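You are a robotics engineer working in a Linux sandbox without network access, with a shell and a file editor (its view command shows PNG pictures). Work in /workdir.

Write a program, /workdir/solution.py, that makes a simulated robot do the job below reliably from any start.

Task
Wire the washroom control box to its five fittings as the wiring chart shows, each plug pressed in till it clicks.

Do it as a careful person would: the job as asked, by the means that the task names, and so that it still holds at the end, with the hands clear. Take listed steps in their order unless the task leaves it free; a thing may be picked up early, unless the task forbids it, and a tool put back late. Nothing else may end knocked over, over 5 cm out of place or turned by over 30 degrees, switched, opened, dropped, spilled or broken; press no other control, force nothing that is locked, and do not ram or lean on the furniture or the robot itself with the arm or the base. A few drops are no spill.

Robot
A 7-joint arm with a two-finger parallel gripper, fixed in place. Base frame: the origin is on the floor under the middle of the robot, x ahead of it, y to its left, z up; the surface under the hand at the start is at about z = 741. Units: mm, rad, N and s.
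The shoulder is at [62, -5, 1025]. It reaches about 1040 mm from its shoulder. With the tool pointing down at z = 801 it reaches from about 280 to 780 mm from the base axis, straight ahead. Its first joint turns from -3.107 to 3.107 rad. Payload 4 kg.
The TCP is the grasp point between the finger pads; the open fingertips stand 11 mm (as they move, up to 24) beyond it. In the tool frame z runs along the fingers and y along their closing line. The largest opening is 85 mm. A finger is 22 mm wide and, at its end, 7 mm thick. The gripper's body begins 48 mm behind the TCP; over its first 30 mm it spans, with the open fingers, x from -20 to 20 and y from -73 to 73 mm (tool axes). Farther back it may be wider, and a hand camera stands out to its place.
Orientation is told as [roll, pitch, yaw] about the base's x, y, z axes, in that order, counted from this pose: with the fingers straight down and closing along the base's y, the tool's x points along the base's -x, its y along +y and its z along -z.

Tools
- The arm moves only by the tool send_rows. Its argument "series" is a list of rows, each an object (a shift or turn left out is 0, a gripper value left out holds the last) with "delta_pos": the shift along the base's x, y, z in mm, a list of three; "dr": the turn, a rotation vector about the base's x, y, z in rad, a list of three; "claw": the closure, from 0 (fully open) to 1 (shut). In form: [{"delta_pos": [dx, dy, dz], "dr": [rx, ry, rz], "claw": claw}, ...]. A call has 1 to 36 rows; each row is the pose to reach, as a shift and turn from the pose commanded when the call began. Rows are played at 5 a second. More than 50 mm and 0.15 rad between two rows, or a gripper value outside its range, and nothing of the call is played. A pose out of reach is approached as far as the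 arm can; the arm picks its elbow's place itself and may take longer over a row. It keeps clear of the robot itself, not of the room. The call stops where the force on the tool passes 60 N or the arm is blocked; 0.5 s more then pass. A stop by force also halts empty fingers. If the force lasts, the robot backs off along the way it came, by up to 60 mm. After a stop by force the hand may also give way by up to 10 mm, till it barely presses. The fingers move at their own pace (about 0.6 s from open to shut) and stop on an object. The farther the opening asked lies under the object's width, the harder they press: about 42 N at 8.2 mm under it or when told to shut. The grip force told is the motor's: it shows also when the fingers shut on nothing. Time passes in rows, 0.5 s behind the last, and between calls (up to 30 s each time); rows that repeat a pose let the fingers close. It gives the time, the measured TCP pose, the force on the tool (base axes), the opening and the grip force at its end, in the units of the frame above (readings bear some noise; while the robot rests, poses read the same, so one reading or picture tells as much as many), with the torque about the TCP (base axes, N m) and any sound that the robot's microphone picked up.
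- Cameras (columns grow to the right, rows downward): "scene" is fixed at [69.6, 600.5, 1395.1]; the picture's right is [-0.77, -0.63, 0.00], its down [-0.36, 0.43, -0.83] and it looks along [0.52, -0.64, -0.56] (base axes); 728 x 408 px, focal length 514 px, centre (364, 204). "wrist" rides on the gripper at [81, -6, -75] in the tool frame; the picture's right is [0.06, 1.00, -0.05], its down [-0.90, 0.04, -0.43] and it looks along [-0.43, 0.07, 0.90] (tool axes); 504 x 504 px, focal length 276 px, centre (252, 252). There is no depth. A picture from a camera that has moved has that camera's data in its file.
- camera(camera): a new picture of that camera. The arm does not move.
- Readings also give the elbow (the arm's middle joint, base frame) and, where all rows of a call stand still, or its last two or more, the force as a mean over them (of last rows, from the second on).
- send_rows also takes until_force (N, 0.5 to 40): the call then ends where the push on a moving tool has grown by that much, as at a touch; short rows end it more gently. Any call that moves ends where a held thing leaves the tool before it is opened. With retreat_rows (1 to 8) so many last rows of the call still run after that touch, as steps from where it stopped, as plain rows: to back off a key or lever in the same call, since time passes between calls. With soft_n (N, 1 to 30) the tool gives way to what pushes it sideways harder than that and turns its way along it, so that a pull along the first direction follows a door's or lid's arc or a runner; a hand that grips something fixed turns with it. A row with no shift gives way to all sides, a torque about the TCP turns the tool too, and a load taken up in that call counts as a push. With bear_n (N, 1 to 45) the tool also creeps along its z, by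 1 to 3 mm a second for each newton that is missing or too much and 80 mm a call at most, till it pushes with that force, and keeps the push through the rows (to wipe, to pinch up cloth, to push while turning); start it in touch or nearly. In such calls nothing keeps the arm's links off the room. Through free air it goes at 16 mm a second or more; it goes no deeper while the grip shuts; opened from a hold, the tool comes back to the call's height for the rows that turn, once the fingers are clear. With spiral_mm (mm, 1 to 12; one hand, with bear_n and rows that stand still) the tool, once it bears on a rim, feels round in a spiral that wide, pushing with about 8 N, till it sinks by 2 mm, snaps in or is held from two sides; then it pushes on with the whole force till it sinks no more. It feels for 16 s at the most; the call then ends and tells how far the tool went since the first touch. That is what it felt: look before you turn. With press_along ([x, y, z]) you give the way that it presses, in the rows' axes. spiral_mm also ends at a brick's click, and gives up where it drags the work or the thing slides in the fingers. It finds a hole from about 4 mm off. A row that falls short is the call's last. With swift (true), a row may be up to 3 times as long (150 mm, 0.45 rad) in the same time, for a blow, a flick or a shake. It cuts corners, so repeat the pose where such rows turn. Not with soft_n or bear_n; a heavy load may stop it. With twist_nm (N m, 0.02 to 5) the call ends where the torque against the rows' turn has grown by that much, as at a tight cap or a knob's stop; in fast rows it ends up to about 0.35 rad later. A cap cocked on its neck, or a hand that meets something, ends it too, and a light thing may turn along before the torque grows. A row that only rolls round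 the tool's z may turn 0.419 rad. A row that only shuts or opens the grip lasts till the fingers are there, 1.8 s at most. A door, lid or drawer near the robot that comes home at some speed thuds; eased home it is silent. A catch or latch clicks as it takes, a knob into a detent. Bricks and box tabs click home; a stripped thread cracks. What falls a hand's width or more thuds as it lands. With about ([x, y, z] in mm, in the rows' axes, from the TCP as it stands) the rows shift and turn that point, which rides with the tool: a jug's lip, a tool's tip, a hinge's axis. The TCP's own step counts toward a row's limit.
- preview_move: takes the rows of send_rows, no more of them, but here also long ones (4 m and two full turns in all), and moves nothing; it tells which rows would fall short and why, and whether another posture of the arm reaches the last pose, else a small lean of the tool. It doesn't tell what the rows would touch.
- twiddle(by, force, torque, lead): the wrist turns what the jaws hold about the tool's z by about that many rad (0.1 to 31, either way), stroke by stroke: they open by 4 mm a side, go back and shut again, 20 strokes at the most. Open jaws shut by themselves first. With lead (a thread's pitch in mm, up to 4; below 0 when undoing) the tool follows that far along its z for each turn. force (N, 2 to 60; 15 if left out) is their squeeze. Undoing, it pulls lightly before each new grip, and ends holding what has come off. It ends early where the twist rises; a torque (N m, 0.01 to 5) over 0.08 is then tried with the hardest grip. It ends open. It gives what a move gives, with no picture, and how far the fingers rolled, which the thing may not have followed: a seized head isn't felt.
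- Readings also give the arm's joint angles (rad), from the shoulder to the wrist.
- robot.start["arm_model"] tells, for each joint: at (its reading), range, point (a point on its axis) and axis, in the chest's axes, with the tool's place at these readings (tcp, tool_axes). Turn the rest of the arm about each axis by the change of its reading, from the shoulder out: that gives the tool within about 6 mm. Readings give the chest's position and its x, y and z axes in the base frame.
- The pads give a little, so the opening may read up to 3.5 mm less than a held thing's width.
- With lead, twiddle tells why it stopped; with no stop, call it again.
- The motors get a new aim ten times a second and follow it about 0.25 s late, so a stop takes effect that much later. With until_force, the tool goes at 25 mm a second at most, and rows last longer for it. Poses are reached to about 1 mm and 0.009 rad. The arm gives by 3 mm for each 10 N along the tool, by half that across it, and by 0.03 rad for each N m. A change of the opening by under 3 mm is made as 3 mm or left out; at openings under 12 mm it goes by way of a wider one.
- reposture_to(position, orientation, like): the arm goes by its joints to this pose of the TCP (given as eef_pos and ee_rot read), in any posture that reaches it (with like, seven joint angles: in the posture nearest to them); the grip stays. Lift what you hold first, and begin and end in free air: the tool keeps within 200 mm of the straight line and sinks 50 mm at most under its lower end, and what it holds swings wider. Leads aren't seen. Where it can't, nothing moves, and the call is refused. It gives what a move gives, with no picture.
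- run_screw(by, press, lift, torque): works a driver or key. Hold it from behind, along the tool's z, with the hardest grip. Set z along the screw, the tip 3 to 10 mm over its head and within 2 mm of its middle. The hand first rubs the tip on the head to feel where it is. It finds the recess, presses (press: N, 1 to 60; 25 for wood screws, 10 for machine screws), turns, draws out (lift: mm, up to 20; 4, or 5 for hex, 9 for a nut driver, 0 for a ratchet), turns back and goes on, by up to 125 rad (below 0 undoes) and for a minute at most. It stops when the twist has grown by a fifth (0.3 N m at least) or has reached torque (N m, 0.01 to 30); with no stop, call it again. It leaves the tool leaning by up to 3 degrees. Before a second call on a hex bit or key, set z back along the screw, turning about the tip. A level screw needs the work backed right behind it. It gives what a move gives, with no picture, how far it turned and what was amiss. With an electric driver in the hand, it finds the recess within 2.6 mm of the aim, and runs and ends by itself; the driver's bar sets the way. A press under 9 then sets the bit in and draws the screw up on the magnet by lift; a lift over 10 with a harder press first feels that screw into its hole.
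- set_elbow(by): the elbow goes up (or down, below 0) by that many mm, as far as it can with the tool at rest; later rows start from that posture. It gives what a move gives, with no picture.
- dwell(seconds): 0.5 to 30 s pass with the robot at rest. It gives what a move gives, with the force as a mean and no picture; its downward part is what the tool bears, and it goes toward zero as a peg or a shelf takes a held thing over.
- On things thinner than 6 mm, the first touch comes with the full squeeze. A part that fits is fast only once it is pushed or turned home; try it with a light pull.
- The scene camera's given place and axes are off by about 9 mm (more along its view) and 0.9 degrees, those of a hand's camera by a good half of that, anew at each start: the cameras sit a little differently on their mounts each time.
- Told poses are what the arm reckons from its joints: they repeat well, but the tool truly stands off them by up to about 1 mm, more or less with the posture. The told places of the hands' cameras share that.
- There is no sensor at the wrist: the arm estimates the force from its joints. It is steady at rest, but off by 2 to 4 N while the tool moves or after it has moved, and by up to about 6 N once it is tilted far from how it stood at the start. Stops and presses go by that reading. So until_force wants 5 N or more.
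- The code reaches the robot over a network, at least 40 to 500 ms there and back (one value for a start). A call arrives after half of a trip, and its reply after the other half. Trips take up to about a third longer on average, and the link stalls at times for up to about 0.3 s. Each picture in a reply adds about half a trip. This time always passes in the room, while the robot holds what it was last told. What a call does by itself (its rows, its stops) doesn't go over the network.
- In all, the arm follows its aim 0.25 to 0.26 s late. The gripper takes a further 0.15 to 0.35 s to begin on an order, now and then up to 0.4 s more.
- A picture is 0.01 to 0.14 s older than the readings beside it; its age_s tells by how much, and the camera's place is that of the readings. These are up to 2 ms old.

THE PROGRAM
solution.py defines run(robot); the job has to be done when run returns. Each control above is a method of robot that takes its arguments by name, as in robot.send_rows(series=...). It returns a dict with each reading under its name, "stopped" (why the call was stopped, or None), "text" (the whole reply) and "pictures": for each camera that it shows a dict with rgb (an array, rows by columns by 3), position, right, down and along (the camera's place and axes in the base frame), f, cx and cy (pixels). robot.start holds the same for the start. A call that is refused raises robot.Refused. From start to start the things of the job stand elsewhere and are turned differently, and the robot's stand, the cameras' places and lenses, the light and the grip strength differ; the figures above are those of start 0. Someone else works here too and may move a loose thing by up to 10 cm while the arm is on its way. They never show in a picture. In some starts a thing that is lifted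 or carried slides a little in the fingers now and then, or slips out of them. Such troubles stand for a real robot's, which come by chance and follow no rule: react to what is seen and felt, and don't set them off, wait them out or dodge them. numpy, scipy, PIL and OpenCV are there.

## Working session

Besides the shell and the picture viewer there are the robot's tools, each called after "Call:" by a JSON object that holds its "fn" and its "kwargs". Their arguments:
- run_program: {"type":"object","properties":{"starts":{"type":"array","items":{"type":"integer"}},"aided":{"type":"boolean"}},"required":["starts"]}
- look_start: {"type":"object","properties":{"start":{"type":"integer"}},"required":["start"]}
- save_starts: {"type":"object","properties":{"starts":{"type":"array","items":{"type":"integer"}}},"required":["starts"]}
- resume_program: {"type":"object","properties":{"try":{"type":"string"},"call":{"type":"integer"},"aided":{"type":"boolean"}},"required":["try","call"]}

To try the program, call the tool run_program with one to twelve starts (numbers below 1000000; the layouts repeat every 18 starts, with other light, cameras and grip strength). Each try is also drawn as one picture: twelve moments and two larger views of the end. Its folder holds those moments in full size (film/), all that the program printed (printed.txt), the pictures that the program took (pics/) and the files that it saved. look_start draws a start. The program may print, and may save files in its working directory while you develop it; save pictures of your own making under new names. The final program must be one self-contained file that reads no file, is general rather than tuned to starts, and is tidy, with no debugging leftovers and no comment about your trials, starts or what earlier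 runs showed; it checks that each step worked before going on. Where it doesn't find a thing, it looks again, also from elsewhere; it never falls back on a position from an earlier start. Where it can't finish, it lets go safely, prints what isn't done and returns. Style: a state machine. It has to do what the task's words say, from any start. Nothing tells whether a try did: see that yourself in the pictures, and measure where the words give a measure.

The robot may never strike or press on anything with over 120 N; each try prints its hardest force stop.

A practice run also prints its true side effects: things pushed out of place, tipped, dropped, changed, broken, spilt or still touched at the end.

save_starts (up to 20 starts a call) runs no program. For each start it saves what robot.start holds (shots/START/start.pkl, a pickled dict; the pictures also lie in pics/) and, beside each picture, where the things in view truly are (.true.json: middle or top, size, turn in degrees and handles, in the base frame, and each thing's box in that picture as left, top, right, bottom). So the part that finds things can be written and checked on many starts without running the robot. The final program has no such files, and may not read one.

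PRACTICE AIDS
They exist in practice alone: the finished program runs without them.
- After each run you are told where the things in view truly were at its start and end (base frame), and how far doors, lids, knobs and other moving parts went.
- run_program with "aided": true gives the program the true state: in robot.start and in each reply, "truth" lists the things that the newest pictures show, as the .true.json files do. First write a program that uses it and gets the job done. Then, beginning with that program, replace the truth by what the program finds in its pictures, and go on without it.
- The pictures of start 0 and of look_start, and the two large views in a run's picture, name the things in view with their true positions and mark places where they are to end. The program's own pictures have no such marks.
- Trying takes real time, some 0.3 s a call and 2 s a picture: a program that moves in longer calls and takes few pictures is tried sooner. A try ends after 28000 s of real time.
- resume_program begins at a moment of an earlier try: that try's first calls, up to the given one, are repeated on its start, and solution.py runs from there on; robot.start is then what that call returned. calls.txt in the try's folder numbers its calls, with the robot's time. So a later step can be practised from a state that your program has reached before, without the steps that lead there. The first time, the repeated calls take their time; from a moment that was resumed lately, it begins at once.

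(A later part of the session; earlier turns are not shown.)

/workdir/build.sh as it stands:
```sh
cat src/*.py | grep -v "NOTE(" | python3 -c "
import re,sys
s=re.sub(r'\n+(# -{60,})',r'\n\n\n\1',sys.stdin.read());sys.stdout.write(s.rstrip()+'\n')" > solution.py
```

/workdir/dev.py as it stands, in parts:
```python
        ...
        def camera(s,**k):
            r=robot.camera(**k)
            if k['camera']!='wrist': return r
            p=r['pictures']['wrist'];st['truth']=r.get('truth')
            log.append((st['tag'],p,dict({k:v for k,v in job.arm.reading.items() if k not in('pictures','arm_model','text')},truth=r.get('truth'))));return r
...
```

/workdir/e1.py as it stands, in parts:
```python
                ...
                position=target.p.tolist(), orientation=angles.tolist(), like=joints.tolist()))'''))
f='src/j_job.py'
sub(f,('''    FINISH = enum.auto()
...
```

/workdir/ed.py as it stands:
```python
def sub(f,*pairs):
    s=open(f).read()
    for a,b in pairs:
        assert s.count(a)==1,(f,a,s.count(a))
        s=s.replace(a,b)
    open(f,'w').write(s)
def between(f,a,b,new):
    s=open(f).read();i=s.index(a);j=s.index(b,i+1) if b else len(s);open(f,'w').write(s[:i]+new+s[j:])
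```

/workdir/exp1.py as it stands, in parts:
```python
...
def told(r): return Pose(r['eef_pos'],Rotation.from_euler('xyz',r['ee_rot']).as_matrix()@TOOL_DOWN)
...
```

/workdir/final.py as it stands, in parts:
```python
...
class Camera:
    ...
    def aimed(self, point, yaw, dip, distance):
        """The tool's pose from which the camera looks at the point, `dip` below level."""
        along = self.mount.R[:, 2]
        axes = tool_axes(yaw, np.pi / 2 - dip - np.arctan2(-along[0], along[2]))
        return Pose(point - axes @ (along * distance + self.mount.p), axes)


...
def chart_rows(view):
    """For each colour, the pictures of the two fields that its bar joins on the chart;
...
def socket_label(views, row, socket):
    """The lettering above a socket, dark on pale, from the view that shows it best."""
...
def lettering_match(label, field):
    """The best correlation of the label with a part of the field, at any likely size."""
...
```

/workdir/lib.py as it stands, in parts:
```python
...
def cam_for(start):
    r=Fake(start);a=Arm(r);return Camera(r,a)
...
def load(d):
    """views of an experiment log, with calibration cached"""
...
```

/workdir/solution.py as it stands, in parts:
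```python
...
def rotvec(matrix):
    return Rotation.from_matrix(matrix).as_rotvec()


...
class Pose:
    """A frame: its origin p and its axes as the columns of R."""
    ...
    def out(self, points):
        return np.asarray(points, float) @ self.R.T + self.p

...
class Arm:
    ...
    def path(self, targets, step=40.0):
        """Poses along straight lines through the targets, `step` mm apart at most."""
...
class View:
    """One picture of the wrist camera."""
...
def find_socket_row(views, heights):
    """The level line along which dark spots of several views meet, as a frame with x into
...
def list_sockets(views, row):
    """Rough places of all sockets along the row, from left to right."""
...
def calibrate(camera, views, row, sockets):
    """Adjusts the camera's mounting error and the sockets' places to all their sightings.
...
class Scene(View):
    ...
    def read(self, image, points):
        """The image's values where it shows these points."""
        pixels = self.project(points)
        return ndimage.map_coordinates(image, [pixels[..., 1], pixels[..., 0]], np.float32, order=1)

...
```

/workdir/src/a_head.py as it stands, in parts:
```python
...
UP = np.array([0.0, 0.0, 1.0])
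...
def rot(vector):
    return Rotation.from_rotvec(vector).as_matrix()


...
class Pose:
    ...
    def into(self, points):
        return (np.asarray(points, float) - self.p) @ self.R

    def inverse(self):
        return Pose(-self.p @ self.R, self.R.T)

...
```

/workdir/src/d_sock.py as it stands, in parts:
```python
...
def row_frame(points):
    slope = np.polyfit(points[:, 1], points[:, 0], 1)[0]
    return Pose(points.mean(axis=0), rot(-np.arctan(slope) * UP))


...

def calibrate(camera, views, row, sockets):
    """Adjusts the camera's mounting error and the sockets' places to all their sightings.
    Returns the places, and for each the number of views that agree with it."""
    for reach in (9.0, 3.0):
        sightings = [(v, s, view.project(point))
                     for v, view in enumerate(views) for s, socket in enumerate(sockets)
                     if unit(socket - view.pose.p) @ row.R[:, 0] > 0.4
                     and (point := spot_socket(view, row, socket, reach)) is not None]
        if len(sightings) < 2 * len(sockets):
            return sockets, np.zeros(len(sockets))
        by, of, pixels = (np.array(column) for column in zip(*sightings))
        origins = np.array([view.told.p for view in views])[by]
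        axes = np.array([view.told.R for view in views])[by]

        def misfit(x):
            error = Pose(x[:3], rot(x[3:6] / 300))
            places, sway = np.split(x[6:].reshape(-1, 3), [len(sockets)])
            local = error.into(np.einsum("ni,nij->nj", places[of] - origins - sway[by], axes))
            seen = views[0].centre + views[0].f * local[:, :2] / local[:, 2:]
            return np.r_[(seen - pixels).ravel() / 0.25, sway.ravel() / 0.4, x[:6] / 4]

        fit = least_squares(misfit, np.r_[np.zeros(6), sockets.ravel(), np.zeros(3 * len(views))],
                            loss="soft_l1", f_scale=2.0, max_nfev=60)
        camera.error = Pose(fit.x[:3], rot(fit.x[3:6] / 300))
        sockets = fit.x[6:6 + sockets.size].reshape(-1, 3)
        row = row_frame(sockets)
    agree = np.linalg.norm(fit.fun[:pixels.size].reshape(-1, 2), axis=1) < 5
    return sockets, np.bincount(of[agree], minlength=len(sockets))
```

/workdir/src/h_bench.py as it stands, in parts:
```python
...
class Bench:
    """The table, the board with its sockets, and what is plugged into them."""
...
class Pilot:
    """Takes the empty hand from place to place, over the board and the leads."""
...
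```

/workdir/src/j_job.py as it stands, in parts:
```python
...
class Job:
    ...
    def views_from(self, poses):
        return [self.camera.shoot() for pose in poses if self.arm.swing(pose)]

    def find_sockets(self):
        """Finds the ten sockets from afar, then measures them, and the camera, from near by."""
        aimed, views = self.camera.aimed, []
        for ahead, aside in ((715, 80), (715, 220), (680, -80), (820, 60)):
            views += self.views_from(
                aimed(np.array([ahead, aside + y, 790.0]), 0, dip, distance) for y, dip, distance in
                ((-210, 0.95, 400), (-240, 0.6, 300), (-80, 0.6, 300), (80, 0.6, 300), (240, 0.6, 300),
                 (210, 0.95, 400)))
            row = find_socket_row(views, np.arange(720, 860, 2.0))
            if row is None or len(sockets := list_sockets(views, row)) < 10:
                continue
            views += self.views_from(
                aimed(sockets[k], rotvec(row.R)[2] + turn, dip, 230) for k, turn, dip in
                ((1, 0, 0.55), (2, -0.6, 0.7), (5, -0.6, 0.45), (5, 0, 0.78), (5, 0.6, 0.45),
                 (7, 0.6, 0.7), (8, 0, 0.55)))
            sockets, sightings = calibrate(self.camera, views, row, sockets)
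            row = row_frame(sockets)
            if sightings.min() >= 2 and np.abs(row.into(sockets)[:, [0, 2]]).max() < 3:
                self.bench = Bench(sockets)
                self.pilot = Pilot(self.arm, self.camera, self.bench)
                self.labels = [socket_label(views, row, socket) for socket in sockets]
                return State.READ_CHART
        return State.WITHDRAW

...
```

View /workdir/v/a.png

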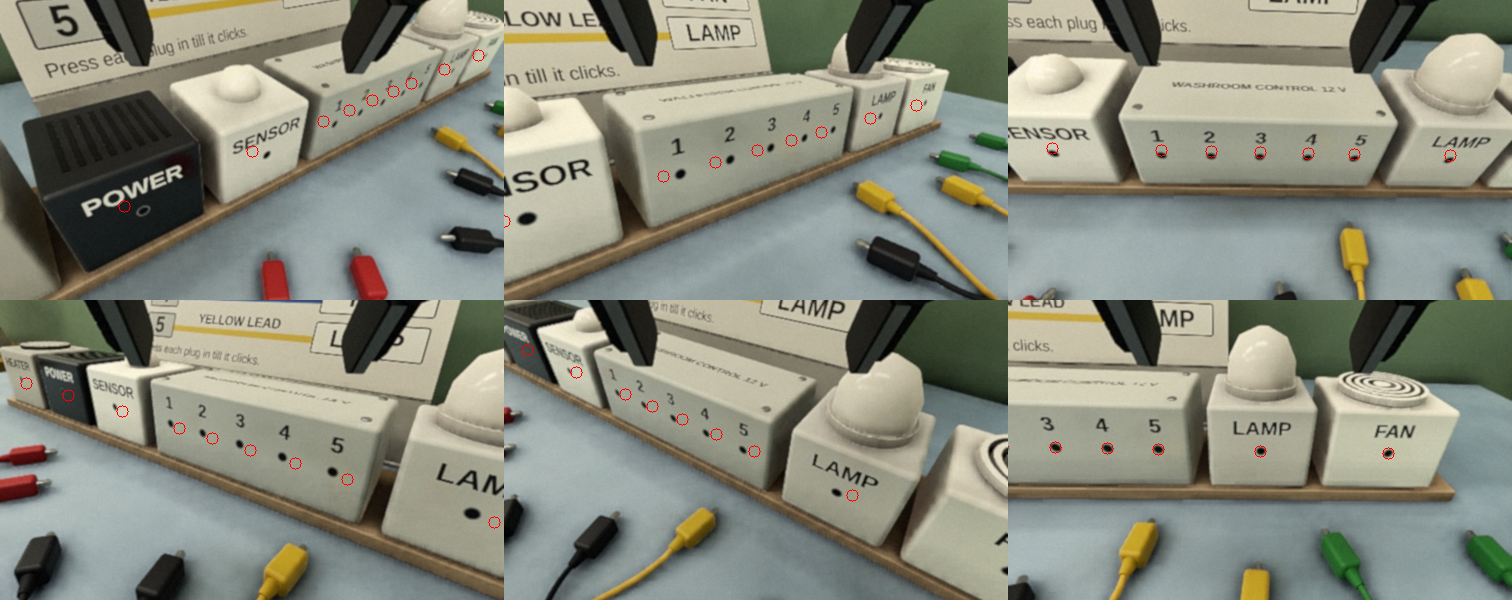

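```bash
cd /workdir; cat > cal1.py <<'E'
from gap1 import *
import time
def views(d):
    F=sorted(glob.glob(d+'/pics/*_wrist.png'),key=lambda f:int(f.split('/')[-1].split('_')[0]))[1:]
    cam=cam_for(start0)
    return cam,[View(cam,dict(json.load(open(f[:-3]+'json')),rgb=cv2.imread(f)[...,::-1]),85) for f in F[:14]]
def dirs():
    D={}
    for d in sorted(glob.glob('runs/*_start*')):
        if os.path.exists(d+'/solution.py') and '(7, 0.6, 0.7), (8, 0, 0.55)' in open(d+'/solution.py').read() and len(glob.glob(d+'/pics/*_wrist.png'))>16: D[d.split('start')[1]]=d
    return list(D.values())
def one(d):
    cam,V=views(d)
    row=find_socket_row(V[:6],np.arange(720,860,2.));S0=list_sockets(V[:6],row);out=[]
    for off in (0,-12,12):
        cam.error=Pose(np.zeros(3),np.eye(3));sh=row.R@[off,0,-0.68*off]
        S,n=calibrate(cam,V[:13],row,S0+sh);out.append((n.sum(),S,cam.error))
    n,S,e=max(out,key=lambda o:o[0])
    return f"{d[5:]} n {[int(o[0]) for o in out]} first guess off {(S0-S).mean(0)@row.R} err {e.p} {np.degrees(rotvec(e.R))}"
if __name__=='__main__':
    np.set_printoptions(precision=1)
    D=dirs();print(len(D))
    for s in Pool(2).map(one,D): print(s)
E
time python3 cal1.py
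```

```text
63
013_start2 n [71, 71, 55] first guess off [10.3 -0.3  5.4] err [ 0.2 -8.  -2.3] [ 0.5 -0.1  0.1]
012_start5 n [81, 80, 74] first guess off [ 2.8 -1.5 -2.2] err [ 0.8 -0.9 -4.9] [-0.1  0.1 -0.2]
016_start9 n [74, 75, 71] first guess off [-0.9  1.6 -0.7] err [-2.3 -0.4  1.4] [-0.3  0.1 -0.2]
013_start1 n [72, 27, 72] first guess off [-11.6  -4.9  -1. ] err [3.2 4.8 9. ] [-0.6  0.1  0.2]
016_start10 n [78, 77, 76] first guess off [0.9 1.2 6.4] err [-1.2 -3.8  5.2] [ 0.1 -0.1  0.6]
013_start13 n [72, 72, 68] first guess off [ 5.6 -1.2  0.9] err [ 0.1 -2.4 -4.8] [ 0.4  0.1 -0.2]
013_start14 n [68, 65, 51] first guess off [ 7.2 -7.4  3.9] err [ 0.9 -5.7 -4.2] [0.4 0.9 0.4]
013_start3 n [82, 82, 76] first guess off [ 1.4 -4.4  0.2] err [ 1.8 -0.5 -2.1] [ 0.1  0.3 -0.5]
013_start7 n [78, 78, 63] first guess off [ 3.6  2.4 -1.9] err [ 0.5 -2.7 -6.5] [-0.5 -0.4  0.2]
017_start19 n [77, 77, 36] first guess off [ 0.6 -3.1 -2.8] err [ 1.8  0.1 -2.3] [-0.3  0.2 -0.1]
018_start21 n [72, 72, 36] first guess off [6.8 0.9 0.5] err [-1.4  1.3 -4.6] [ 1.   0.1 -0.1]
017_start23 n [80, 64, 79] first guess off [1.9 2.5 0.4] err [-0.4 -2.9 -2.1] [-0.3 -0.2  0.5]
017_start25 n [80, 80, 80] first guess off [-1.7  9.6  0.2] err [-6.6 -3.4  0.2] [-0.6 -0.5  0.3]
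017_start26 n [76, 76, 76] first guess off [-0.4 -3.9  3.9] err [ 1.6 -2.1  3.3] [ 0.1  0.4 -0.1]
017_start31 n [76, 76, 76] first guess off [ 0.  -2.7  1.4] err [ 3.1 -1.   0.6] [-0.  -0.1  0. ]
017_start32 n [71, 53, 71] first guess off [ 0.1 -2.5  3.8] err [-2.5 -5.8  0.8] [-0.6  0.8 -0.4]
017_start35 n [72, 70, 72] first guess off [-8.   7.1  7.3] err [-6.7 -1.9 11.7] [-0.3 -0.1  0.4]
018_start20 n [79, 79, 76] first guess off [1.7 4.6 4.7] err [-6.5 -3.7  0.8] [0.1 0.3 0.4]
019_start22 n [75, 76, 72] first guess off [8.5 4.7 4.8] err [-1.9 -7.6 -2.8] [ 0.3 -0.3 -0. ]
019_start24 n [74, 74, 74] first guess off [-6.7  5.3  1. ] err [-2.1  3.9  5.5] [ 0.1 -0.4 -0.2]
019_start27 n [78, 75, 78] first guess off [-4.8  0.4  3.6] err [-0.1 -1.2  7.5] [-0.3 -0.1 -0.2]
019_start28 n [80, 80, 80] first guess off [6.6 1.3 1.9] err [ 1.9 -5.1 -6.3] [ 0.2 -0.4 -0.2]
019_start30 n [77, 77, 77] first guess off [-4.7  5.  -1. ] err [-5.7  3.   4.5] [ 0.   0.  -0.2]
019_start33 n [79, 79, 63] first guess off [6.4 0.3 1. ] err [ 0.4 -6.3 -6.2] [-0.3 -0.1  0.1]
019_start34 n [67, 60, 61] first guess off [-6.4  4.9  4.3] err [-6.  -1.2  9.5] [-0.3  0.2  0.6]
019_start54 n [70, 70, 60] first guess off [-2.1  3.5 -2.3] err [-3.4  1.9  1.2] [-0.3 -0.   0.2]
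020_start56 n [77, 77, 77] first guess off [-0.2 -5.1  0.7] err [ 4.4 -3.5 -0.3] [-0.6  0.1 -0.2]
019_start83 n [72, 62, 33] first guess off [-6.   4.3 -0.5] err [-3.   2.5  3.2] [-0.3 -0.2  0.3]
031_start45 n [81, 81, 81] first guess off [-1.3  2.8 -0.2] err [1.1 2.1 0.8] [ 0.2 -0.6  0.3]
020_start46 n [80, 80, 80] first guess off [2.6 0.9 2.1] err [-1.1 -2.6 -2.4] [0.1 0.1 0.1]
020_start74 n [79, 79, 64] first guess off [ 7.1 -1.  -0.6] err [-1.9 -4.4 -8.4] [-0.1  0.4 -0.4]
021_start41 n [81, 80, 42] first guess off [11.3  4.2 -5.1] err [ -3.7  -1.1 -12.4] [ 0.2 -0.2 -0.6]
021_start42 n [71, 71, 71] first guess off [-0.4  2.5  1. ] err [-1.8  1.6  0.2] [ 0.4 -0.1  0.1]
021_start44 n [69, 77, 46] first guess off [ 11.8  -2.7 -13.3] err [ -1.2   3.8 -18.2] [-0.1  0.5  0.5]
021_start51 n [77, 77, 63] first guess off [  3.  -10.4  -4.4] err [ 8.8  1.3 -6.3] [-0.1  0.3 -0.1]
021_start52 n [82, 77, 64] first guess off [ 0.6 -8.2 -4.2] err [ 3.7  4.  -1.5] [ 0.1  0.7 -0.2]
021_start63 n [86, 85, 85] first guess off [-3.7 -3.2 -2.5] err [0.3 3.7 0.6] [-0.1  0.4  0.1]
021_start64 n [79, 79, 79] first guess off [-0.3 -1.3 -3. ] err [ 0.3  4.3 -2.2] [0.4 0.2 0. ]
021_start92 n [73, 74, 73] first guess off [-0.4  3.  -7.2] err [ 0.2  4.5 -6.5] [-0.3 -0.4  0.2]
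023_start37 n [80, 80, 71] first guess off [ 3.9  2.1 -1.9] err [-2.8 -0.9 -4.7] [0.  0.2 0.2]
022_start39 n [82, 58, 82] first guess off [-2.3  3.5  2.8] err [-2.4 -0.4  2.8] [ 0.  -0.1  0.4]
022_start40 n [86, 86, 86] first guess off [ 6.1 -1.7  3.2] err [ 3.3 -4.7 -4.8] [ 0.4 -0.2 -0.4]
022_start49 n [85, 85, 75] first guess off [ 9.1 -3.8 -0.4] err [ 5.4 -5.2 -8.9] [ 0.1 -0.2 -0.3]
022_start50 n [84, 84, 62] first guess off [ 6.7 -0.6 -0.1] err [-1.2 -5.9 -6.5] [-0.3  0.3  0.2]
023_start48 n [83, 83, 83] first guess off [-2.3  1.8  0.6] err [-1.   1.4  2.7] [ 0.1 -0.2  0. ]
024_start600012 n [78, 78, 78] first guess off [-5.4 -2.2  6.1] err [ 4.   0.2 11.6] [ 0.3 -0.3 -0.4]
031_start611101 n [89, 89, 80] first guess off [ 3.3 -6.2 -0.5] err [ 3.5 -1.9 -3.6] [-0.1  0.5  0.5]
024_start622208 n [89, 89, 66] first guess off [ 7.8 -2.8 -1. ] err [ 2.8 -3.3 -6.2] [0.1 0.  0.5]
024_start633315 n [80, 80, 80] first guess off [ 2.4 -0.8  7. ] err [-1.2 -7.   3.4] [-0.   0.4 -0.1]
024_start644404 n [83, 83, 83] first guess off [ 3.2  1.5 -0.8] err [ 2.9 -3.2 -4.9] [-0.3 -0.7 -0.2]
031_start655511 n [77, 77, 77] first guess off [ -3.8 -10.3  10.7] err [ 9.8 -2.5 10.8] [ 0.6  0.3 -0.4]
024_start666618 n [83, 69, 83] first guess off [-5.   2.4  2.8] err [-1.1 -0.6  3.5] [-0.3 -0.2  0.5]
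024_start677707 n [81, 81, 81] first guess off [1.4 3.5 1.9] err [-5.9 -2.4  1.5] [ 0.1  0.4 -0.2]
031_start688814 n [79, 79, 79] first guess off [-4.5  2.9  4.3] err [-2.3  1.6  5.7] [ 0.4 -0.1  0.5]
032_start841689 n [88, 88, 73] first guess off [ 7.2 -3.4 -5.6] err [ 2.4  0.1 -7.2] [-0.   0.2  0.2]
032_start857422 n [90, 90, 82] first guess off [ 3.3 -0.6 -1.9] err [ 0.9  0.8 -3.6] [ 0.2 -0.1  0.3]
032_start873155 n [76, 75, 61] first guess off [ 4.5 -1.9 -2. ] err [ 0.7 -1.4 -3.6] [-0.1  0.3  0.3]
032_start888888 n [81, 81, 81] first guess off [ 1.6 -1.9 -0.7] err [-1.9  2.7 -0.5] [0.5 0.7 0.3]
032_start904603 n [36, 82, 29] first guess off [19.2 -3.4 -8.9] err [  4.   -3.3 -19.5] [ 0.  -0.3 -0.4]
032_start920336 n [81, 81, 81] first guess off [-4.   4.3  3.1] err [-3.   0.1  3.4] [-0.  -0.2 -0.4]
032_start936069 n [85, 35, 84] first guess off [-4.  -0.2  1.4] err [1.5 1.3 3.6] [-0.  -0.2 -0.3]
032_start951802 n [86, 73, 72] first guess off [ 2.8  7.5 -4.5] err [-3.   2.6 -7. ] [ 0.1 -0.6  0.2]
032_start967535 n [80, 80, 80] first guess off [-0.  -3.1 -4.6] err [ 2.2  0.4 -3.1] [-0.5  0.2 -0.2]
real	6m53.245s
user	13m19.525s
sys	0m1.956s
```

```bash
cd /workdir; python3 - <<'E'
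from ed import *
sub('src/d_sock.py',
('''    Returns the places, and for each the number of views that agree with it."""
    for reach in (9.0, 3.0):
''','''    Returns the places, and for each view which of them it agrees with."""
    camera.error = Pose(np.zeros(3), np.eye(3))
    agree = np.zeros((len(views), len(sockets)), bool)
    for reach in (14.0, 8.0, 3.0):
'''),
('''            return sockets, np.zeros(len(sockets))
''','''            return sockets, agree
'''),
('''    agree = np.linalg.norm(fit.fun[:pixels.size].reshape(-1, 2), axis=1) < 5
    return sockets, np.bincount(of[agree], minlength=len(sockets))
''','''    agree[by, of] = np.linalg.norm(fit.fun[:pixels.size].reshape(-1, 2), axis=1) < 5
    return sockets, agree


def measure_sockets(camera, far, near, row, rough):
    """The sockets' exact places, or None unless they form a row that the near views from all
    sides agree on. The rough places are least sure in their distance, so several are tried."""
    for farther in (0, -15, 15, -30, 30):
        sockets, agree = calibrate(camera, near + far, row, rough + row.R @ [farther, 0, -0.6 * farther])
        if (agree.sum(axis=0).min() >= 2 and agree[:len(near)].any(axis=1).sum() >= max(len(near) - 1, 4)
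                and np.abs(row_frame(sockets).into(sockets)[:, [0, 2]]).max() < 3):
            return sockets
    return None
'''))
sub('src/j_job.py',
('''            if row is None or len(sockets := list_sockets(views, row)) < 10:
                continue
            views += self.views_from(
                aimed(sockets[k], rotvec''','''            if row is None or len(rough := list_sockets(views, row)) < 10:
                continue
            near = self.views_from(
                aimed(rough[k], rotvec'''),
('''            sockets, sightings = calibrate(self.camera, views, row, sockets)
            row = row_frame(sockets)
            if sightings.min() >= 2 and np.abs(row.into(sockets)[:, [0, 2]]).max() < 3:
                self.bench = Bench(sockets)
                self.pilot = Pilot(self.arm, self.camera, self.bench)
                self.labels = [socket_label(views, row, socket) for socket in sockets]
''','''            sockets = measure_sockets(self.camera, views, near, row, rough)
            views += near
            if sockets is not None:
                self.bench = Bench(sockets)
                self.pilot = Pilot(self.arm, self.camera, self.bench)
                self.labels = [socket_label(views, self.bench.row, socket) for socket in sockets]
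'''))
E
cat > cal2.py <<'E'
from cal1 import *
WANT={'red':[3,0],'green':[4,2],'black':[5,1],'blue':[6,9],'yellow':[7,8]}
def solve(cam,V):
    cam.error=Pose(np.zeros(3),np.eye(3));t=time.process_time()
    row=find_socket_row(V[:6],np.arange(720,860,2.))
    if row is None or len(S0:=list_sockets(V[:6],row))<10: return None,'norow'
    S=measure_sockets(cam,V[:6],V[6:13],row,S0)
    return S,f'{time.process_time()-t:.0f}s'
def one(d):
    cam,V=views(d);S,t=solve(cam,V)
    if S is None: return d+' FAIL '+t
    e=cam.error;b=Bench(S);L=[socket_label(V[:13],b.row,s) for s in S];rows=chart_rows(V[13]);c='norows'
    if rows:
        m=np.array([[lettering_match(l,f) for l in L] for fs in rows.values() for f in fs]);i,s=linear_sum_assignment(m,maximize=True)
        c=f'{m[i,s].min():.2f}'+('' if dict(zip(rows,s.reshape(-1,2).tolist()))==WANT else ' WRONG')
    rng=np.random.default_rng(int(d.split('start')[1]))
    E=Pose([*rng.uniform(-13,13,2),rng.choice([-1,1])*rng.uniform(18,30)],rot(np.radians(rng.uniform(-1.2,1.2,3))))
    for v in V: v.told=v.told@e@E.inverse()
    cam.mount=cam.mount@e@E.inverse()
    S2,t2=solve(cam,V)
    return f"{d.split('start')[1]} {t} chart {c} | {E.p[2]:.0f} {t2} "+('FAIL' if S2 is None else f'{np.abs(S2-S).max():.1f}')
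if __name__=='__main__':
    print(' ;  '.join(Pool(2).map(one,dirs())))
E
time python3 cal2.py
```

```text
2 5s chart norows | -19 5s 0.2 ;  5 7s chart norows | -21 26s FAIL ;  9 5s chart norows | -27 norow FAIL ;  1 6s chart norows | -29 10s 0.5 ;  10 5s chart 0.91 | 20 5s 0.2 ;  13 5s chart norows | -21 47s FAIL ;  14 6s chart norows | -28 5s 0.2 ;  3 6s chart norows | -25 12s 0.1 ;  7 5s chart norows | 21 norow FAIL ;  19 5s chart norows | -19 8s 0.5 ;  21 5s chart norows | -19 6s 0.1 ;  23 5s chart norows | -19 5s 0.4 ;  25 5s chart norows | -22 24s FAIL ;  26 5s chart norows | -27 15s 98.6 ;  31 8s chart norows | 24 norow FAIL ;  32 12s chart norows | -22 15s 0.6 ;  35 5s chart norows | 29 norow FAIL ;  20 5s chart norows | 24 norow FAIL ;  22 7s chart norows | 26 13s 98.8 ;  24 5s chart 0.91 | 24 6s 0.4 ;  27 5s chart norows | 22 norow FAIL ;  28 5s chart 0.93 | 18 5s 0.2 ;  30 5s chart 0.91 | -25 6s 0.1 ;  33 5s chart norows | 21 5s 0.1 ;  34 8s chart norows | -26 norow FAIL ;  54 5s chart norows | 25 5s 0.3 ;  56 5s chart norows | 27 6s 0.4 ;  83 6s chart norows | -22 17s 98.7 ;  45 5s chart 0.91 | 28 10s 0.3 ;  46 7s chart norows | 25 7s 0.4 ;  74 6s chart norows | 26 norow FAIL ;  41 6s chart 0.91 | 28 6s 0.2 ;  42 5s chart norows | -26 10s 0.1 ;  44 6s chart norows | 30 5s 1.0 ;  51 6s chart norows | -21 7s 0.2 ;  52 5s chart 0.90 | -18 6s 0.1 ;  63 6s chart norows | 24 10s 0.1 ;  64 7s chart 0.92 | -22 6s 0.1 ;  92 5s chart norows | -22 5s 1.0 ;  37 7s chart 0.92 | -26 6s 0.3 ;  39 5s chart 0.90 | 22 11s 0.1 ;  40 6s chart 0.93 | -19 6s 0.5 ;  49 6s chart 0.90 | -25 6s 0.3 ;  50 7s chart 0.94 | 30 16s 0.2 ;  48 5s chart 0.92 | 26 8s 0.1 ;  600012 5s chart 0.90 | 27 7s 0.2 ;  611101 5s chart 0.92 | 24 15s 0.2 ;  622208 5s chart 0.91 | 24 7s 0.1 ;  633315 6s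 chart 0.90 | 25 17s 0.3 ;  644404 8s chart 0.90 | 23 7s 0.3 ;  655511 6s chart 0.92 | 25 15s 0.2 ;  666618 6s chart 0.90 | -29 6s 0.1 ;  677707 6s chart 0.91 | -25 6s 0.3 ;  688814 5s chart 0.92 | -29 10s 0.7 ;  841689 5s chart 0.91 | -19 6s 0.4 ;  857422 9s chart 0.90 | 23 5s 0.1 ;  873155 6s chart 0.91 | -29 9s 0.0 ;  888888 9s chart 0.92 | 21 6s 0.1 ;  904603 5s chart 0.91 | 28 10s 0.6 ;  920336 5s chart 0.90 | 28 5s 0.5 ;  936069 5s chart 0.94 | -25 5s 0.5 ;  951802 5s chart 0.89 | 30 5s 0.7 ;  967535 5s chart 0.93 | 19 5s 0.5
real	9m4.774s
user	16m50.602s
sys	0m3.411s
```

```bash
cd /workdir; for d in 013_start7 017_start26 019_start22 020_start74 021_start42 022_start39; do echo $d; grep -A4 "aimed(np.array" runs/$d/solution.py | sed -n 2,3p | tr -s ' ' | tr '\n' ' '; grep -A3 "def read_chart(self" runs/$d/solution.py | tail -3 | tr -s ' ' | tr '\n' ' ' | cut -c1-250; echo; done
cat > cal3.py <<'E'
from cal2 import *
def stressed(d):
    cam,V=views(d)
    if not os.path.exists(d+'/cal2.pkl'): S,t=solve(cam,V);pickle.dump((S,cam.error.p,cam.error.R),open(d+'/cal2.pkl','wb'))
    S,p,R=pickle.load(open(d+'/cal2.pkl','rb'));e=Pose(p,R)
    rng=np.random.default_rng(int(d.split('start')[1]))
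    E=Pose([*rng.uniform(-13,13,2),rng.choice([-1,1])*rng.uniform(18,30)],rot(np.radians(rng.uniform(-1.2,1.2,3))))
    for v in V: v.told=v.told@e@E.inverse()
    cam.mount=cam.mount@e@E.inverse();cam.error=Pose(np.zeros(3),np.eye(3))
    return cam,V,S,E
def why(d):
    cam,V,S,E=stressed(d);b=Bench(S)
    row=find_socket_row(V[:6],np.arange(720,860,2.))
    return f"{d[5:]} {E.p} {np.degrees(rotvec(E.R))} "+('None' if row is None else f"{b.row.into(row.p)} {np.degrees(rotvec(row.R)[2]-b.yaw):.1f} {b.row.into(list_sockets(V[:6],row))[:,1].round()}")
if __name__=='__main__':
    np.set_printoptions(precision=1)
    print('\n'.join(Pool(2).map(why,[d for d in dirs() if int(d.split('start')[1]) in (9,7,31,35,20,27,34,74,5,13,25,26,22,83)])))
E
python3 cal3.py
```

```text
013_start7
 ((-210, 0.95, 400), (-210, 0.6, 300), (0, 0.6, 300), (210, 0.6, 300), (210, 0.95, 400)))  row = find_socket_row(views, np.arange(720, 860, 2.0))  for aside, distance in ((0, 440), (-90, 400), (90, 400), (0, 360), (0, 520)):  middle = self.bench.row.out([230, aside - 20, 230])  for scene in self.pilot.look(middle, [(0, dip, distance) for dip in (0.5, 0.58, 0.66)]): 

017_start26
 ((-210, 0.95, 400), (-210, 0.6, 300), (0, 0.6, 300), (210, 0.6, 300), (210, 0.95, 400)))  row = find_socket_row(views, np.arange(720, 860, 2.0))  for aside, distance in ((0, 440), (-90, 400), (90, 400), (0, 360), (0, 520)):  middle = self.bench.row.out([230, aside - 20, 230])  for scene in self.pilot.look(middle, [(0, dip, distance) for dip in (0.5, 0.58, 0.66)]): 

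019_start22
 ((-210, 0.95, 400), (-210, 0.6, 300), (0, 0.6, 300), (210, 0.6, 300), (210, 0.95, 400)))  row = find_socket_row(views, np.arange(720, 860, 2.0))  for aside, distance in ((0, 440), (-90, 400), (90, 400), (0, 360), (0, 520)):  middle = self.bench.row.out([230, aside - 20, 230])  for scene in self.pilot.look(middle, [(0, dip, distance) for dip in (0.5, 0.58, 0.66)]): 

020_start74
 ((-210, 0.95, 400), (-210, 0.6, 300), (0, 0.6, 300), (210, 0.6, 300), (210, 0.95, 400)))  row = find_socket_row(views, np.arange(720, 860, 2.0))  for aside, distance in ((0, 440), (-90, 400), (90, 400), (0, 360), (0, 520)):  middle = self.bench.row.out([230, aside - 20, 230])  for scene in self.pilot.look(middle, [(0, dip, distance) for dip in (0.5, 0.58, 0.66)]): 

021_start42
 ((-210, 0.95, 400), (-210, 0.6, 300), (0, 0.6, 300), (210, 0.6, 300), (210, 0.95, 400)))  row = find_socket_row(views, np.arange(720, 860, 2.0))  for aside, distance in ((0, 440), (-90, 400), (90, 400), (0, 360), (0, 520)):  middle = self.bench.row.out([230, aside - 20, 230])  for scene in self.pilot.look(middle, [(0, dip, distance) for dip in (0.5, 0.58, 0.66)]): 

022_start39
 ((-210, 0.95, 400), (-240, 0.6, 300), (-80, 0.6, 300), (80, 0.6, 300), (240, 0.6, 300),  (210, 0.95, 400)))  for aside, distance in ((0, 440), (-90, 400), (90, 400), (0, 360), (0, 520)):  middle = self.bench.row.out([230, aside - 20, 230])  for scene in self.pilot.look(middle, [(0, dip, distance) for dip in (0.5, 0.58, 0.66)]): 

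012_start5 [  7.9   8.  -21.4] [-1.1 -0.3 -0.2] [-13.4  16.9  -7.6] -0.3 [ 302.  213.  123.   49.    8.  -17.  -87. -120. -197. -292.]
016_start9 [  9.6  -5.5 -27.3] [0.5 1.  0.9] None
013_start13 [  9.5   9.2 -21.1] [-1.   1.1  0.3] [-12.3  12.   -9.1] 0.1 [ 295.  204.  115.   43.    6.  -65.  -99. -134. -207. -304.]
013_start7 [ 3.3 10.3 20.7] [-0.5  0.9 -1.2] None
017_start25 [ -8.8 -13.  -22.4] [-1.2 -0.7  1.2] [-2.2 54.1 10.2] 0.6 [ 324.  145.   71.   37.    1.  -32.  -69. -104. -178. -271.]
017_start26 [ -0.2  -6.9 -26.6] [0.8 0.1 0.3] [13.  46.5  3.9] -0.1 [ 313.  128.   56.   29.   -8.  -45.  -82. -119. -191. -287.]
017_start31 [ 10.5 -11.2  23.7] [ 0.4 -1.1 -1.1] [ 4.3 38.1 13.4] -0.5 [ 325.  217.  110.   23.  -28.  -69. -122. -194. -300.]
017_start35 [-4.2 -1.1 29.4] [-1.  -1.2 -0.1] [-5.3 21.3 -0.7] 0.0 [ 347.  237.  129.   38.    0.  -40. -102. -172. -284.]
018_start20 [-5.7 -1.  24.3] [-0.2 -1.  -1. ] [-4.2 50.   2.7] -0.6 [ 340.  233.  128.   30.    2.  -62.  -86. -177. -285.]
019_start22 [-3.5 -7.8 25.8] [-0.1  1.2  0.8] [ 2.9 26.4  6.8] 0.5 [ 329.  134.  106.   44.    5.  -34.  -73. -112. -200. -315.]
019_start27 [ 5.1 -4.8 21.9] [ 1.   0.7 -1.2] None
019_start34 [-12.9   9.7 -25.8] [-0.   0.7  0.9] None
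019_start83 [ -4.8 -11.8 -21.7] [-0.4 -0.6  0.9] [ 8.3 26.9  7.5] 0.3 [ 319.  133.   54.   21.  -12.  -44.  -75. -105. -185. -283.]
020_start74 [10.3  0.5 26. ] [ 0.2  0.1 -1.2] [-4.  61.4  1.4] -1.0 [ 320.  211.  105.    5.  -83. -198. -319.]
```

```bash
cd /workdir; python3 - <<'E'
from ed import *
sub('src/d_sock.py',
('def calibrate(camera, views, row, sockets):','def calibrate(camera, views, sockets, reaches):'),
('''    """Adjusts the camera's mounting error and the sockets' places to all their sightings.
    Returns the places, and for each view which of them it agrees with."""
    camera.error = Pose(np.zeros(3), np.eye(3))
''','''    """Adjusts the camera's mounting error and the sockets' places to their sightings within each of
    the reaches in turn. Returns the places, and for each view which of them it agrees with."""
'''),
('''    for reach in (14.0, 8.0, 3.0):
''','''    for reach in reaches:
        row = row_frame(sockets)
'''),
('''.reshape(-1, 3)
        row = row_frame(sockets)
''','''.reshape(-1, 3)
'''))
between('src/d_sock.py','def measure_sockets',None,'''def measure_sockets(camera, far, near, rough):
    """The exact places of the ten sockets, or None. First the camera is fitted to the rough places,
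    at several distances till the near views from all sides agree; then the sockets are listed anew."""
    views, ahead = near + far, row_frame(rough).R[:, 0]
    for farther in (0, -15, 15, -30, 30):
        camera.error = Pose(np.zeros(3), np.eye(3))
        sockets, agree = calibrate(camera, views, rough + farther * (ahead - 0.6 * UP), (14.0, 8.0, 3.0))
        sure = sockets[agree.sum(axis=0) >= 4]
        if len(sure) < 5 or agree[:len(near)].any(axis=1).sum() < max(len(near) - 1, 4):
            continue
        if len(sockets := list_sockets(views, row_frame(sure))) == 10:
            sockets, agree = calibrate(camera, views, sockets, (5.0, 3.0))
            if agree.sum(axis=0).min() >= 2 and np.abs(row_frame(sockets).into(sockets)[:, [0, 2]]).max() < 3:
                return sockets
    return None

''')
sub('src/j_job.py',
('''list_sockets(views, row)) < 10:''','''list_sockets(views, row)) < 7:'''),
('''                aimed(rough[k], rotvec(row.R)[2] + turn, dip, 230) for k, turn, dip in
                ((1, 0, 0.55), (2, -0.6, 0.7), (5, -0.6, 0.45), (5, 0, 0.78), (5, 0.6, 0.45),
                 (7, 0.6, 0.7), (8, 0, 0.55)))
            sockets = measure_sockets(self.camera, views, near, row, rough)
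''','''                aimed(rough[0] + share * (rough[-1] - rough[0]), rotvec(row.R)[2] + turn, dip, 230)
                for share, turn, dip in ((0.16, 0, 0.55), (0.32, -0.6, 0.7), (0.58, -0.6, 0.45), (0.58, 0, 0.78),
                                         (0.58, 0.6, 0.45), (0.7, 0.6, 0.7), (0.83, 0, 0.55)))
            sockets = measure_sockets(self.camera, views, near, rough)
'''))
E
cat > cal4.py <<'E'
from cal1 import *
WANT={'red':[3,0],'green':[4,2],'black':[5,1],'blue':[6,9],'yellow':[7,8]}
def solve(cam,V,n):
    cam.error=Pose(np.zeros(3),np.eye(3));t=time.process_time()
    row=find_socket_row(V[:n],np.arange(720,860,2.))
    if row is None or len(S0:=list_sockets(V[:n],row))<7: return None,'norow'
    S=measure_sockets(cam,V[:n],V[n:n+7],S0)
    return S,f'{time.process_time()-t:.0f}s'
def one(d):
    n=6 if d[5:8]>='022' else 5
    cam,V=views(d);S,t=solve(cam,V,n)
    if S is None: return d+' FAIL '+t
    e=cam.error;b=Bench(S);L=[socket_label(V[:n+7],b.row,s) for s in S];rows=chart_rows(V[n+7]);c='norows'
    if os.path.exists(d+'/cal.pkl'): t+=f" d{np.abs(pickle.load(open(d+'/cal.pkl','rb'))[0]-S).max():.1f}"
    if rows:
        m=np.array([[lettering_match(l,f) for l in L] for fs in rows.values() for f in fs]);i,s=linear_sum_assignment(m,maximize=True)
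        c=f'{m[i,s].min():.2f}'+('' if dict(zip(rows,s.reshape(-1,2).tolist()))==WANT else ' WRONG')
    rng=np.random.default_rng(int(d.split('start')[1]))
    E=Pose([*rng.uniform(-13,13,2),rng.choice([-1,1])*rng.uniform(18,30)],rot(np.radians(rng.uniform(-1.2,1.2,3))))
    for v in V: v.told=v.told@e@E.inverse()
    cam.mount=cam.mount@e@E.inverse()
    S2,t2=solve(cam,V,n)
    return f"{d.split('start')[1]} {t} {c}|{t2} "+('FAIL' if S2 is None else f'{np.abs(S2-S).max():.1f}')
if __name__=='__main__':
    print('; '.join(Pool(2).map(one,dirs())))
E
time python3 cal4.py
```

```text
Still running in the background as job /tmp/bash_jobs.1000/255a959e8a90 (pid 8440).
```

```bash
cat /tmp/bash_jobs.1000/255a959e8a90/std{out,err}
```

```text
2 9s d0.4 0.91|11s 0.6; 5 10s d0.0 0.93|28s 0.4; 9 8s d0.0 0.90|norow FAIL; 1 9s d0.0 0.90|norow FAIL; 10 8s d0.0 0.89|9s 0.2; 13 9s d0.0 0.90|9s 0.5; 14 9s d0.0 0.92|9s 0.2; 3 9s d0.1 0.86|15s 0.1; 7 8s d0.1 0.90|norow FAIL; 19 11s d0.0 0.94|9s 0.5; 21 11s d0.0 0.92|8s 0.1; 23 12s d0.0 0.94|9s 0.2; 25 10s d0.0 0.91|21s 0.1; 26 9s d0.0 0.92|16s 0.2; 31 8s d0.0 0.89|8s 0.5; 32 11s d0.0 0.92|10s 0.6; 35 10s d0.0 0.91|13s 0.0; 20 18s d0.0 0.90|8s 0.1; 22 7s d0.0 0.90|8s 0.3; 24 7s d0.1 0.90|norow FAIL; 27 14s d0.0 0.90|norow FAIL; 28 12s d0.0 0.94|8s 0.2; 30 7s d0.4 0.91|7s 0.1; 33 7s d0.0 0.89|15s 0.1; 34 10s d0.5 0.91|norow FAIL; 54 8s d0.1 0.91|16s 0.3; 56 7s d0.0 0.91|8s 0.4; 83 9s d0.2 0.84|27s FAIL; 45 10s d0.0 0.91|8s 0.3; 46 6s d0.0 0.90|7s 0.4; 74 7s d0.0 0.91|norow FAIL; 41 16s d0.0 0.90|7s 0.2; 42 7s d0.0 0.92|9s 0.1; 44 7s d2.0 norows|17s 1.7; 51 9s d0.2 0.91|7s 0.2; 52 9s d0.0 0.90|8s 0.1; 63 20s d0.0 0.91|21s 0.1; 64 6s d0.3 0.92|norow FAIL; 92 7s d0.5 0.88|norow FAIL; 37 17s d0.0 0.92|9s 0.3; 39 7s d0.0 0.90|20s 0.1; 40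 8s d0.0 0.93|8s 0.5; 49 11s d0.1 0.90|8s 0.3; 50 21s d0.0 0.94|29s 0.2; 48 8s d0.0 0.92|18s 0.1; 600012 8s 0.90|9s 0.2; 611101 15s d0.0 0.92|9s 0.2; 622208 9s 0.91|10s 0.1; 633315 8s 0.90|22s 0.3; 644404 8s 0.90|10s 0.3; 655511 10s d0.0 0.92|12s 0.2; 666618 8s 0.90|12s 0.1; 677707 13s 0.91|10s 0.3; 688814 13s d0.0 0.92|9s 0.6; 841689 10s 0.91|10s 0.4; 857422 11s 0.90|13s 0.1; 873155 10s 0.91|16s 0.0; 888888 7s 0.92|20s 0.1; 904603 10s 0.91|15s 0.6; 920336 8s 0.90|11s 0.1; 936069 10s 0.94|12s 0.5; 951802 12s 0.89|8s 0.7; 967535 8s 0.93|8s 0.5

real	12m43.313s
user	24m46.597s
sys	0m3.556s
```

```bash
cd /workdir; sh build.sh; wc -l solution.py; awk 'length>114' solution.py; python3 -c "import solution"; grep -n "def calibrate" -A56 solution.py; grep -n "def find_sockets" -A28 solution.py; cp solution.py final_v3.py
```

```text
1691 solution.py
437:def calibrate(camera, views, sockets, reaches):
438-    """Adjusts the camera's mounting error and the sockets' places to their sightings within each of
439-    the reaches in turn. Returns the places, and for each view which of them it agrees with."""
440-    agree = np.zeros((len(views), len(sockets)), bool)
441-    for reach in reaches:
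442-        row = row_frame(sockets)
443-        sightings = [(v, s, view.project(point))
444-                     for v, view in enumerate(views) for s, socket in enumerate(sockets)
445-                     if unit(socket - view.pose.p) @ row.R[:, 0] > 0.4
446-                     and (point := spot_socket(view, row, socket, reach)) is not None]
447-        if len(sightings) < 2 * len(sockets):
448-            return sockets, agree
449-        by, of, pixels = (np.array(column) for column in zip(*sightings))
450-        origins = np.array([view.told.p for view in views])[by]
451-        axes = np.array([view.told.R for view in views])[by]
452-
453-        def misfit(x):
454-            error = Pose(x[:3], rot(x[3:6] / 300))
455-            places, sway = np.split(x[6:].reshape(-1, 3), [len(sockets)])
456-            local = error.into(np.einsum("ni,nij->nj", places[of] - origins - sway[by], axes))
457-            seen = views[0].centre + views[0].f * local[:, :2] / local[:, 2:]
458-            return np.r_[(seen - pixels).ravel() / 0.25, sway.ravel() / 0.4, x[:6] / 4]
459-
460-        fit = least_squares(misfit, np.r_[np.zeros(6), sockets.ravel(), np.zeros(3 * len(views))],
461-                            loss="soft_l1", f_scale=2.0, max_nfev=60)
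462-        camera.error = Pose(fit.x[:3], rot(fit.x[3:6] / 300))
463-        sockets = fit.x[6:6 + sockets.size].reshape(-1, 3)
464-    agree[by, of] = np.linalg.norm(fit.fun[:pixels.size].reshape(-1, 2), axis=1) < 5
465-    return sockets, agree
466-
467-
468-def measure_sockets(camera, far, near, rough):
469-    """The exact places of the ten sockets, or None. First the camera is fitted to the rough places,
470-    at several distances till the near views from all sides agree; then the sockets are listed anew."""
471-    views, ahead = near + far, row_frame(rough).R[:, 0]
472-    for farther in (0, -15, 15, -30, 30):
473-        camera.error = Pose(np.zeros(3), np.eye(3))
474-        sockets, agree = calibrate(camera, views, rough + farther * (ahead - 0.6 * UP), (14.0, 8.0, 3.0))
475-        sure = sockets[agree.sum(axis=0) >= 4]
476-        if len(sure) < 5 or agree[:len(near)].any(axis=1).sum() < max(len(near) - 1, 4):
477-            continue
478-        if len(sockets := list_sockets(views, row_frame(sure))) == 10:
479-            sockets, agree = calibrate(camera, views, sockets, (5.0, 3.0))
480-            if agree.sum(axis=0).min() >= 2 and np.abs(row_frame(sockets).into(sockets)[:, [0, 2]]).max() < 3:
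481-                return sockets
482-    return None
483-
484-
485-# ---------------------------------------------------------------- leads and plugs
486-
487-HUES = {"red": 0, "yellow": 47, "green": 120, "blue": 220}
488-COLOURS = (*HUES, "black")
489-
490-
491-def colour_strengths(tint):
492-    """For each lead colour, how clearly (from 0 to over 1) each pixel has it. `tint` is the picture
493-    divided by the colour of its pale ground."""
1229:    def find_sockets(self):
1230-        """Finds the ten sockets from afar, then measures them, and the camera, from near by."""
1231-        aimed, views = self.camera.aimed, []
1232-        for ahead, aside in ((715, 80), (715, 220), (680, -80), (820, 60)):
1233-            views += self.views_from(
1234-                aimed(np.array([ahead, aside + y, 790.0]), 0, dip, distance) for y, dip, distance in
1235-                ((-210, 0.95, 400), (-240, 0.6, 300), (-80, 0.6, 300), (80, 0.6, 300), (240, 0.6, 300),
1236-                 (210, 0.95, 400)))
1237-            row = find_socket_row(views, np.arange(720, 860, 2.0))
1238-            if row is None or len(rough := list_sockets(views, row)) < 7:
1239-                continue
1240-            near = self.views_from(
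1241-                aimed(rough[0] + share * (rough[-1] - rough[0]), rotvec(row.R)[2] + turn, dip, 230)
1242-                for share, turn, dip in ((0.16, 0, 0.55), (0.32, -0.6, 0.7), (0.58, -0.6, 0.45), (0.58, 0, 0.78),
1243-                                         (0.58, 0.6, 0.45), (0.7, 0.6, 0.7), (0.83, 0, 0.55)))
1244-            sockets = measure_sockets(self.camera, views, near, rough)
1245-            views += near
1246-            if sockets is not None:
1247-                self.bench = Bench(sockets)
1248-                self.pilot = Pilot(self.arm, self.camera, self.bench)
1249-                self.labels = [socket_label(views, self.bench.row, socket) for socket in sockets]
1250-                return State.READ_CHART
1251-        return State.WITHDRAW
1252-
1253-    def read_chart(self):
1254-        for aside, distance in ((0, 440), (-90, 400), (90, 400), (0, 360), (0, 520)):
1255-            middle = self.bench.row.out([230, aside - 20, 230])
1256-            for scene in self.pilot.look(middle, [(0, dip, distance) for dip in (0.5, 0.58, 0.66)]):
1257-                self.wiring = read_chart(scene, self.labels) or {}
```

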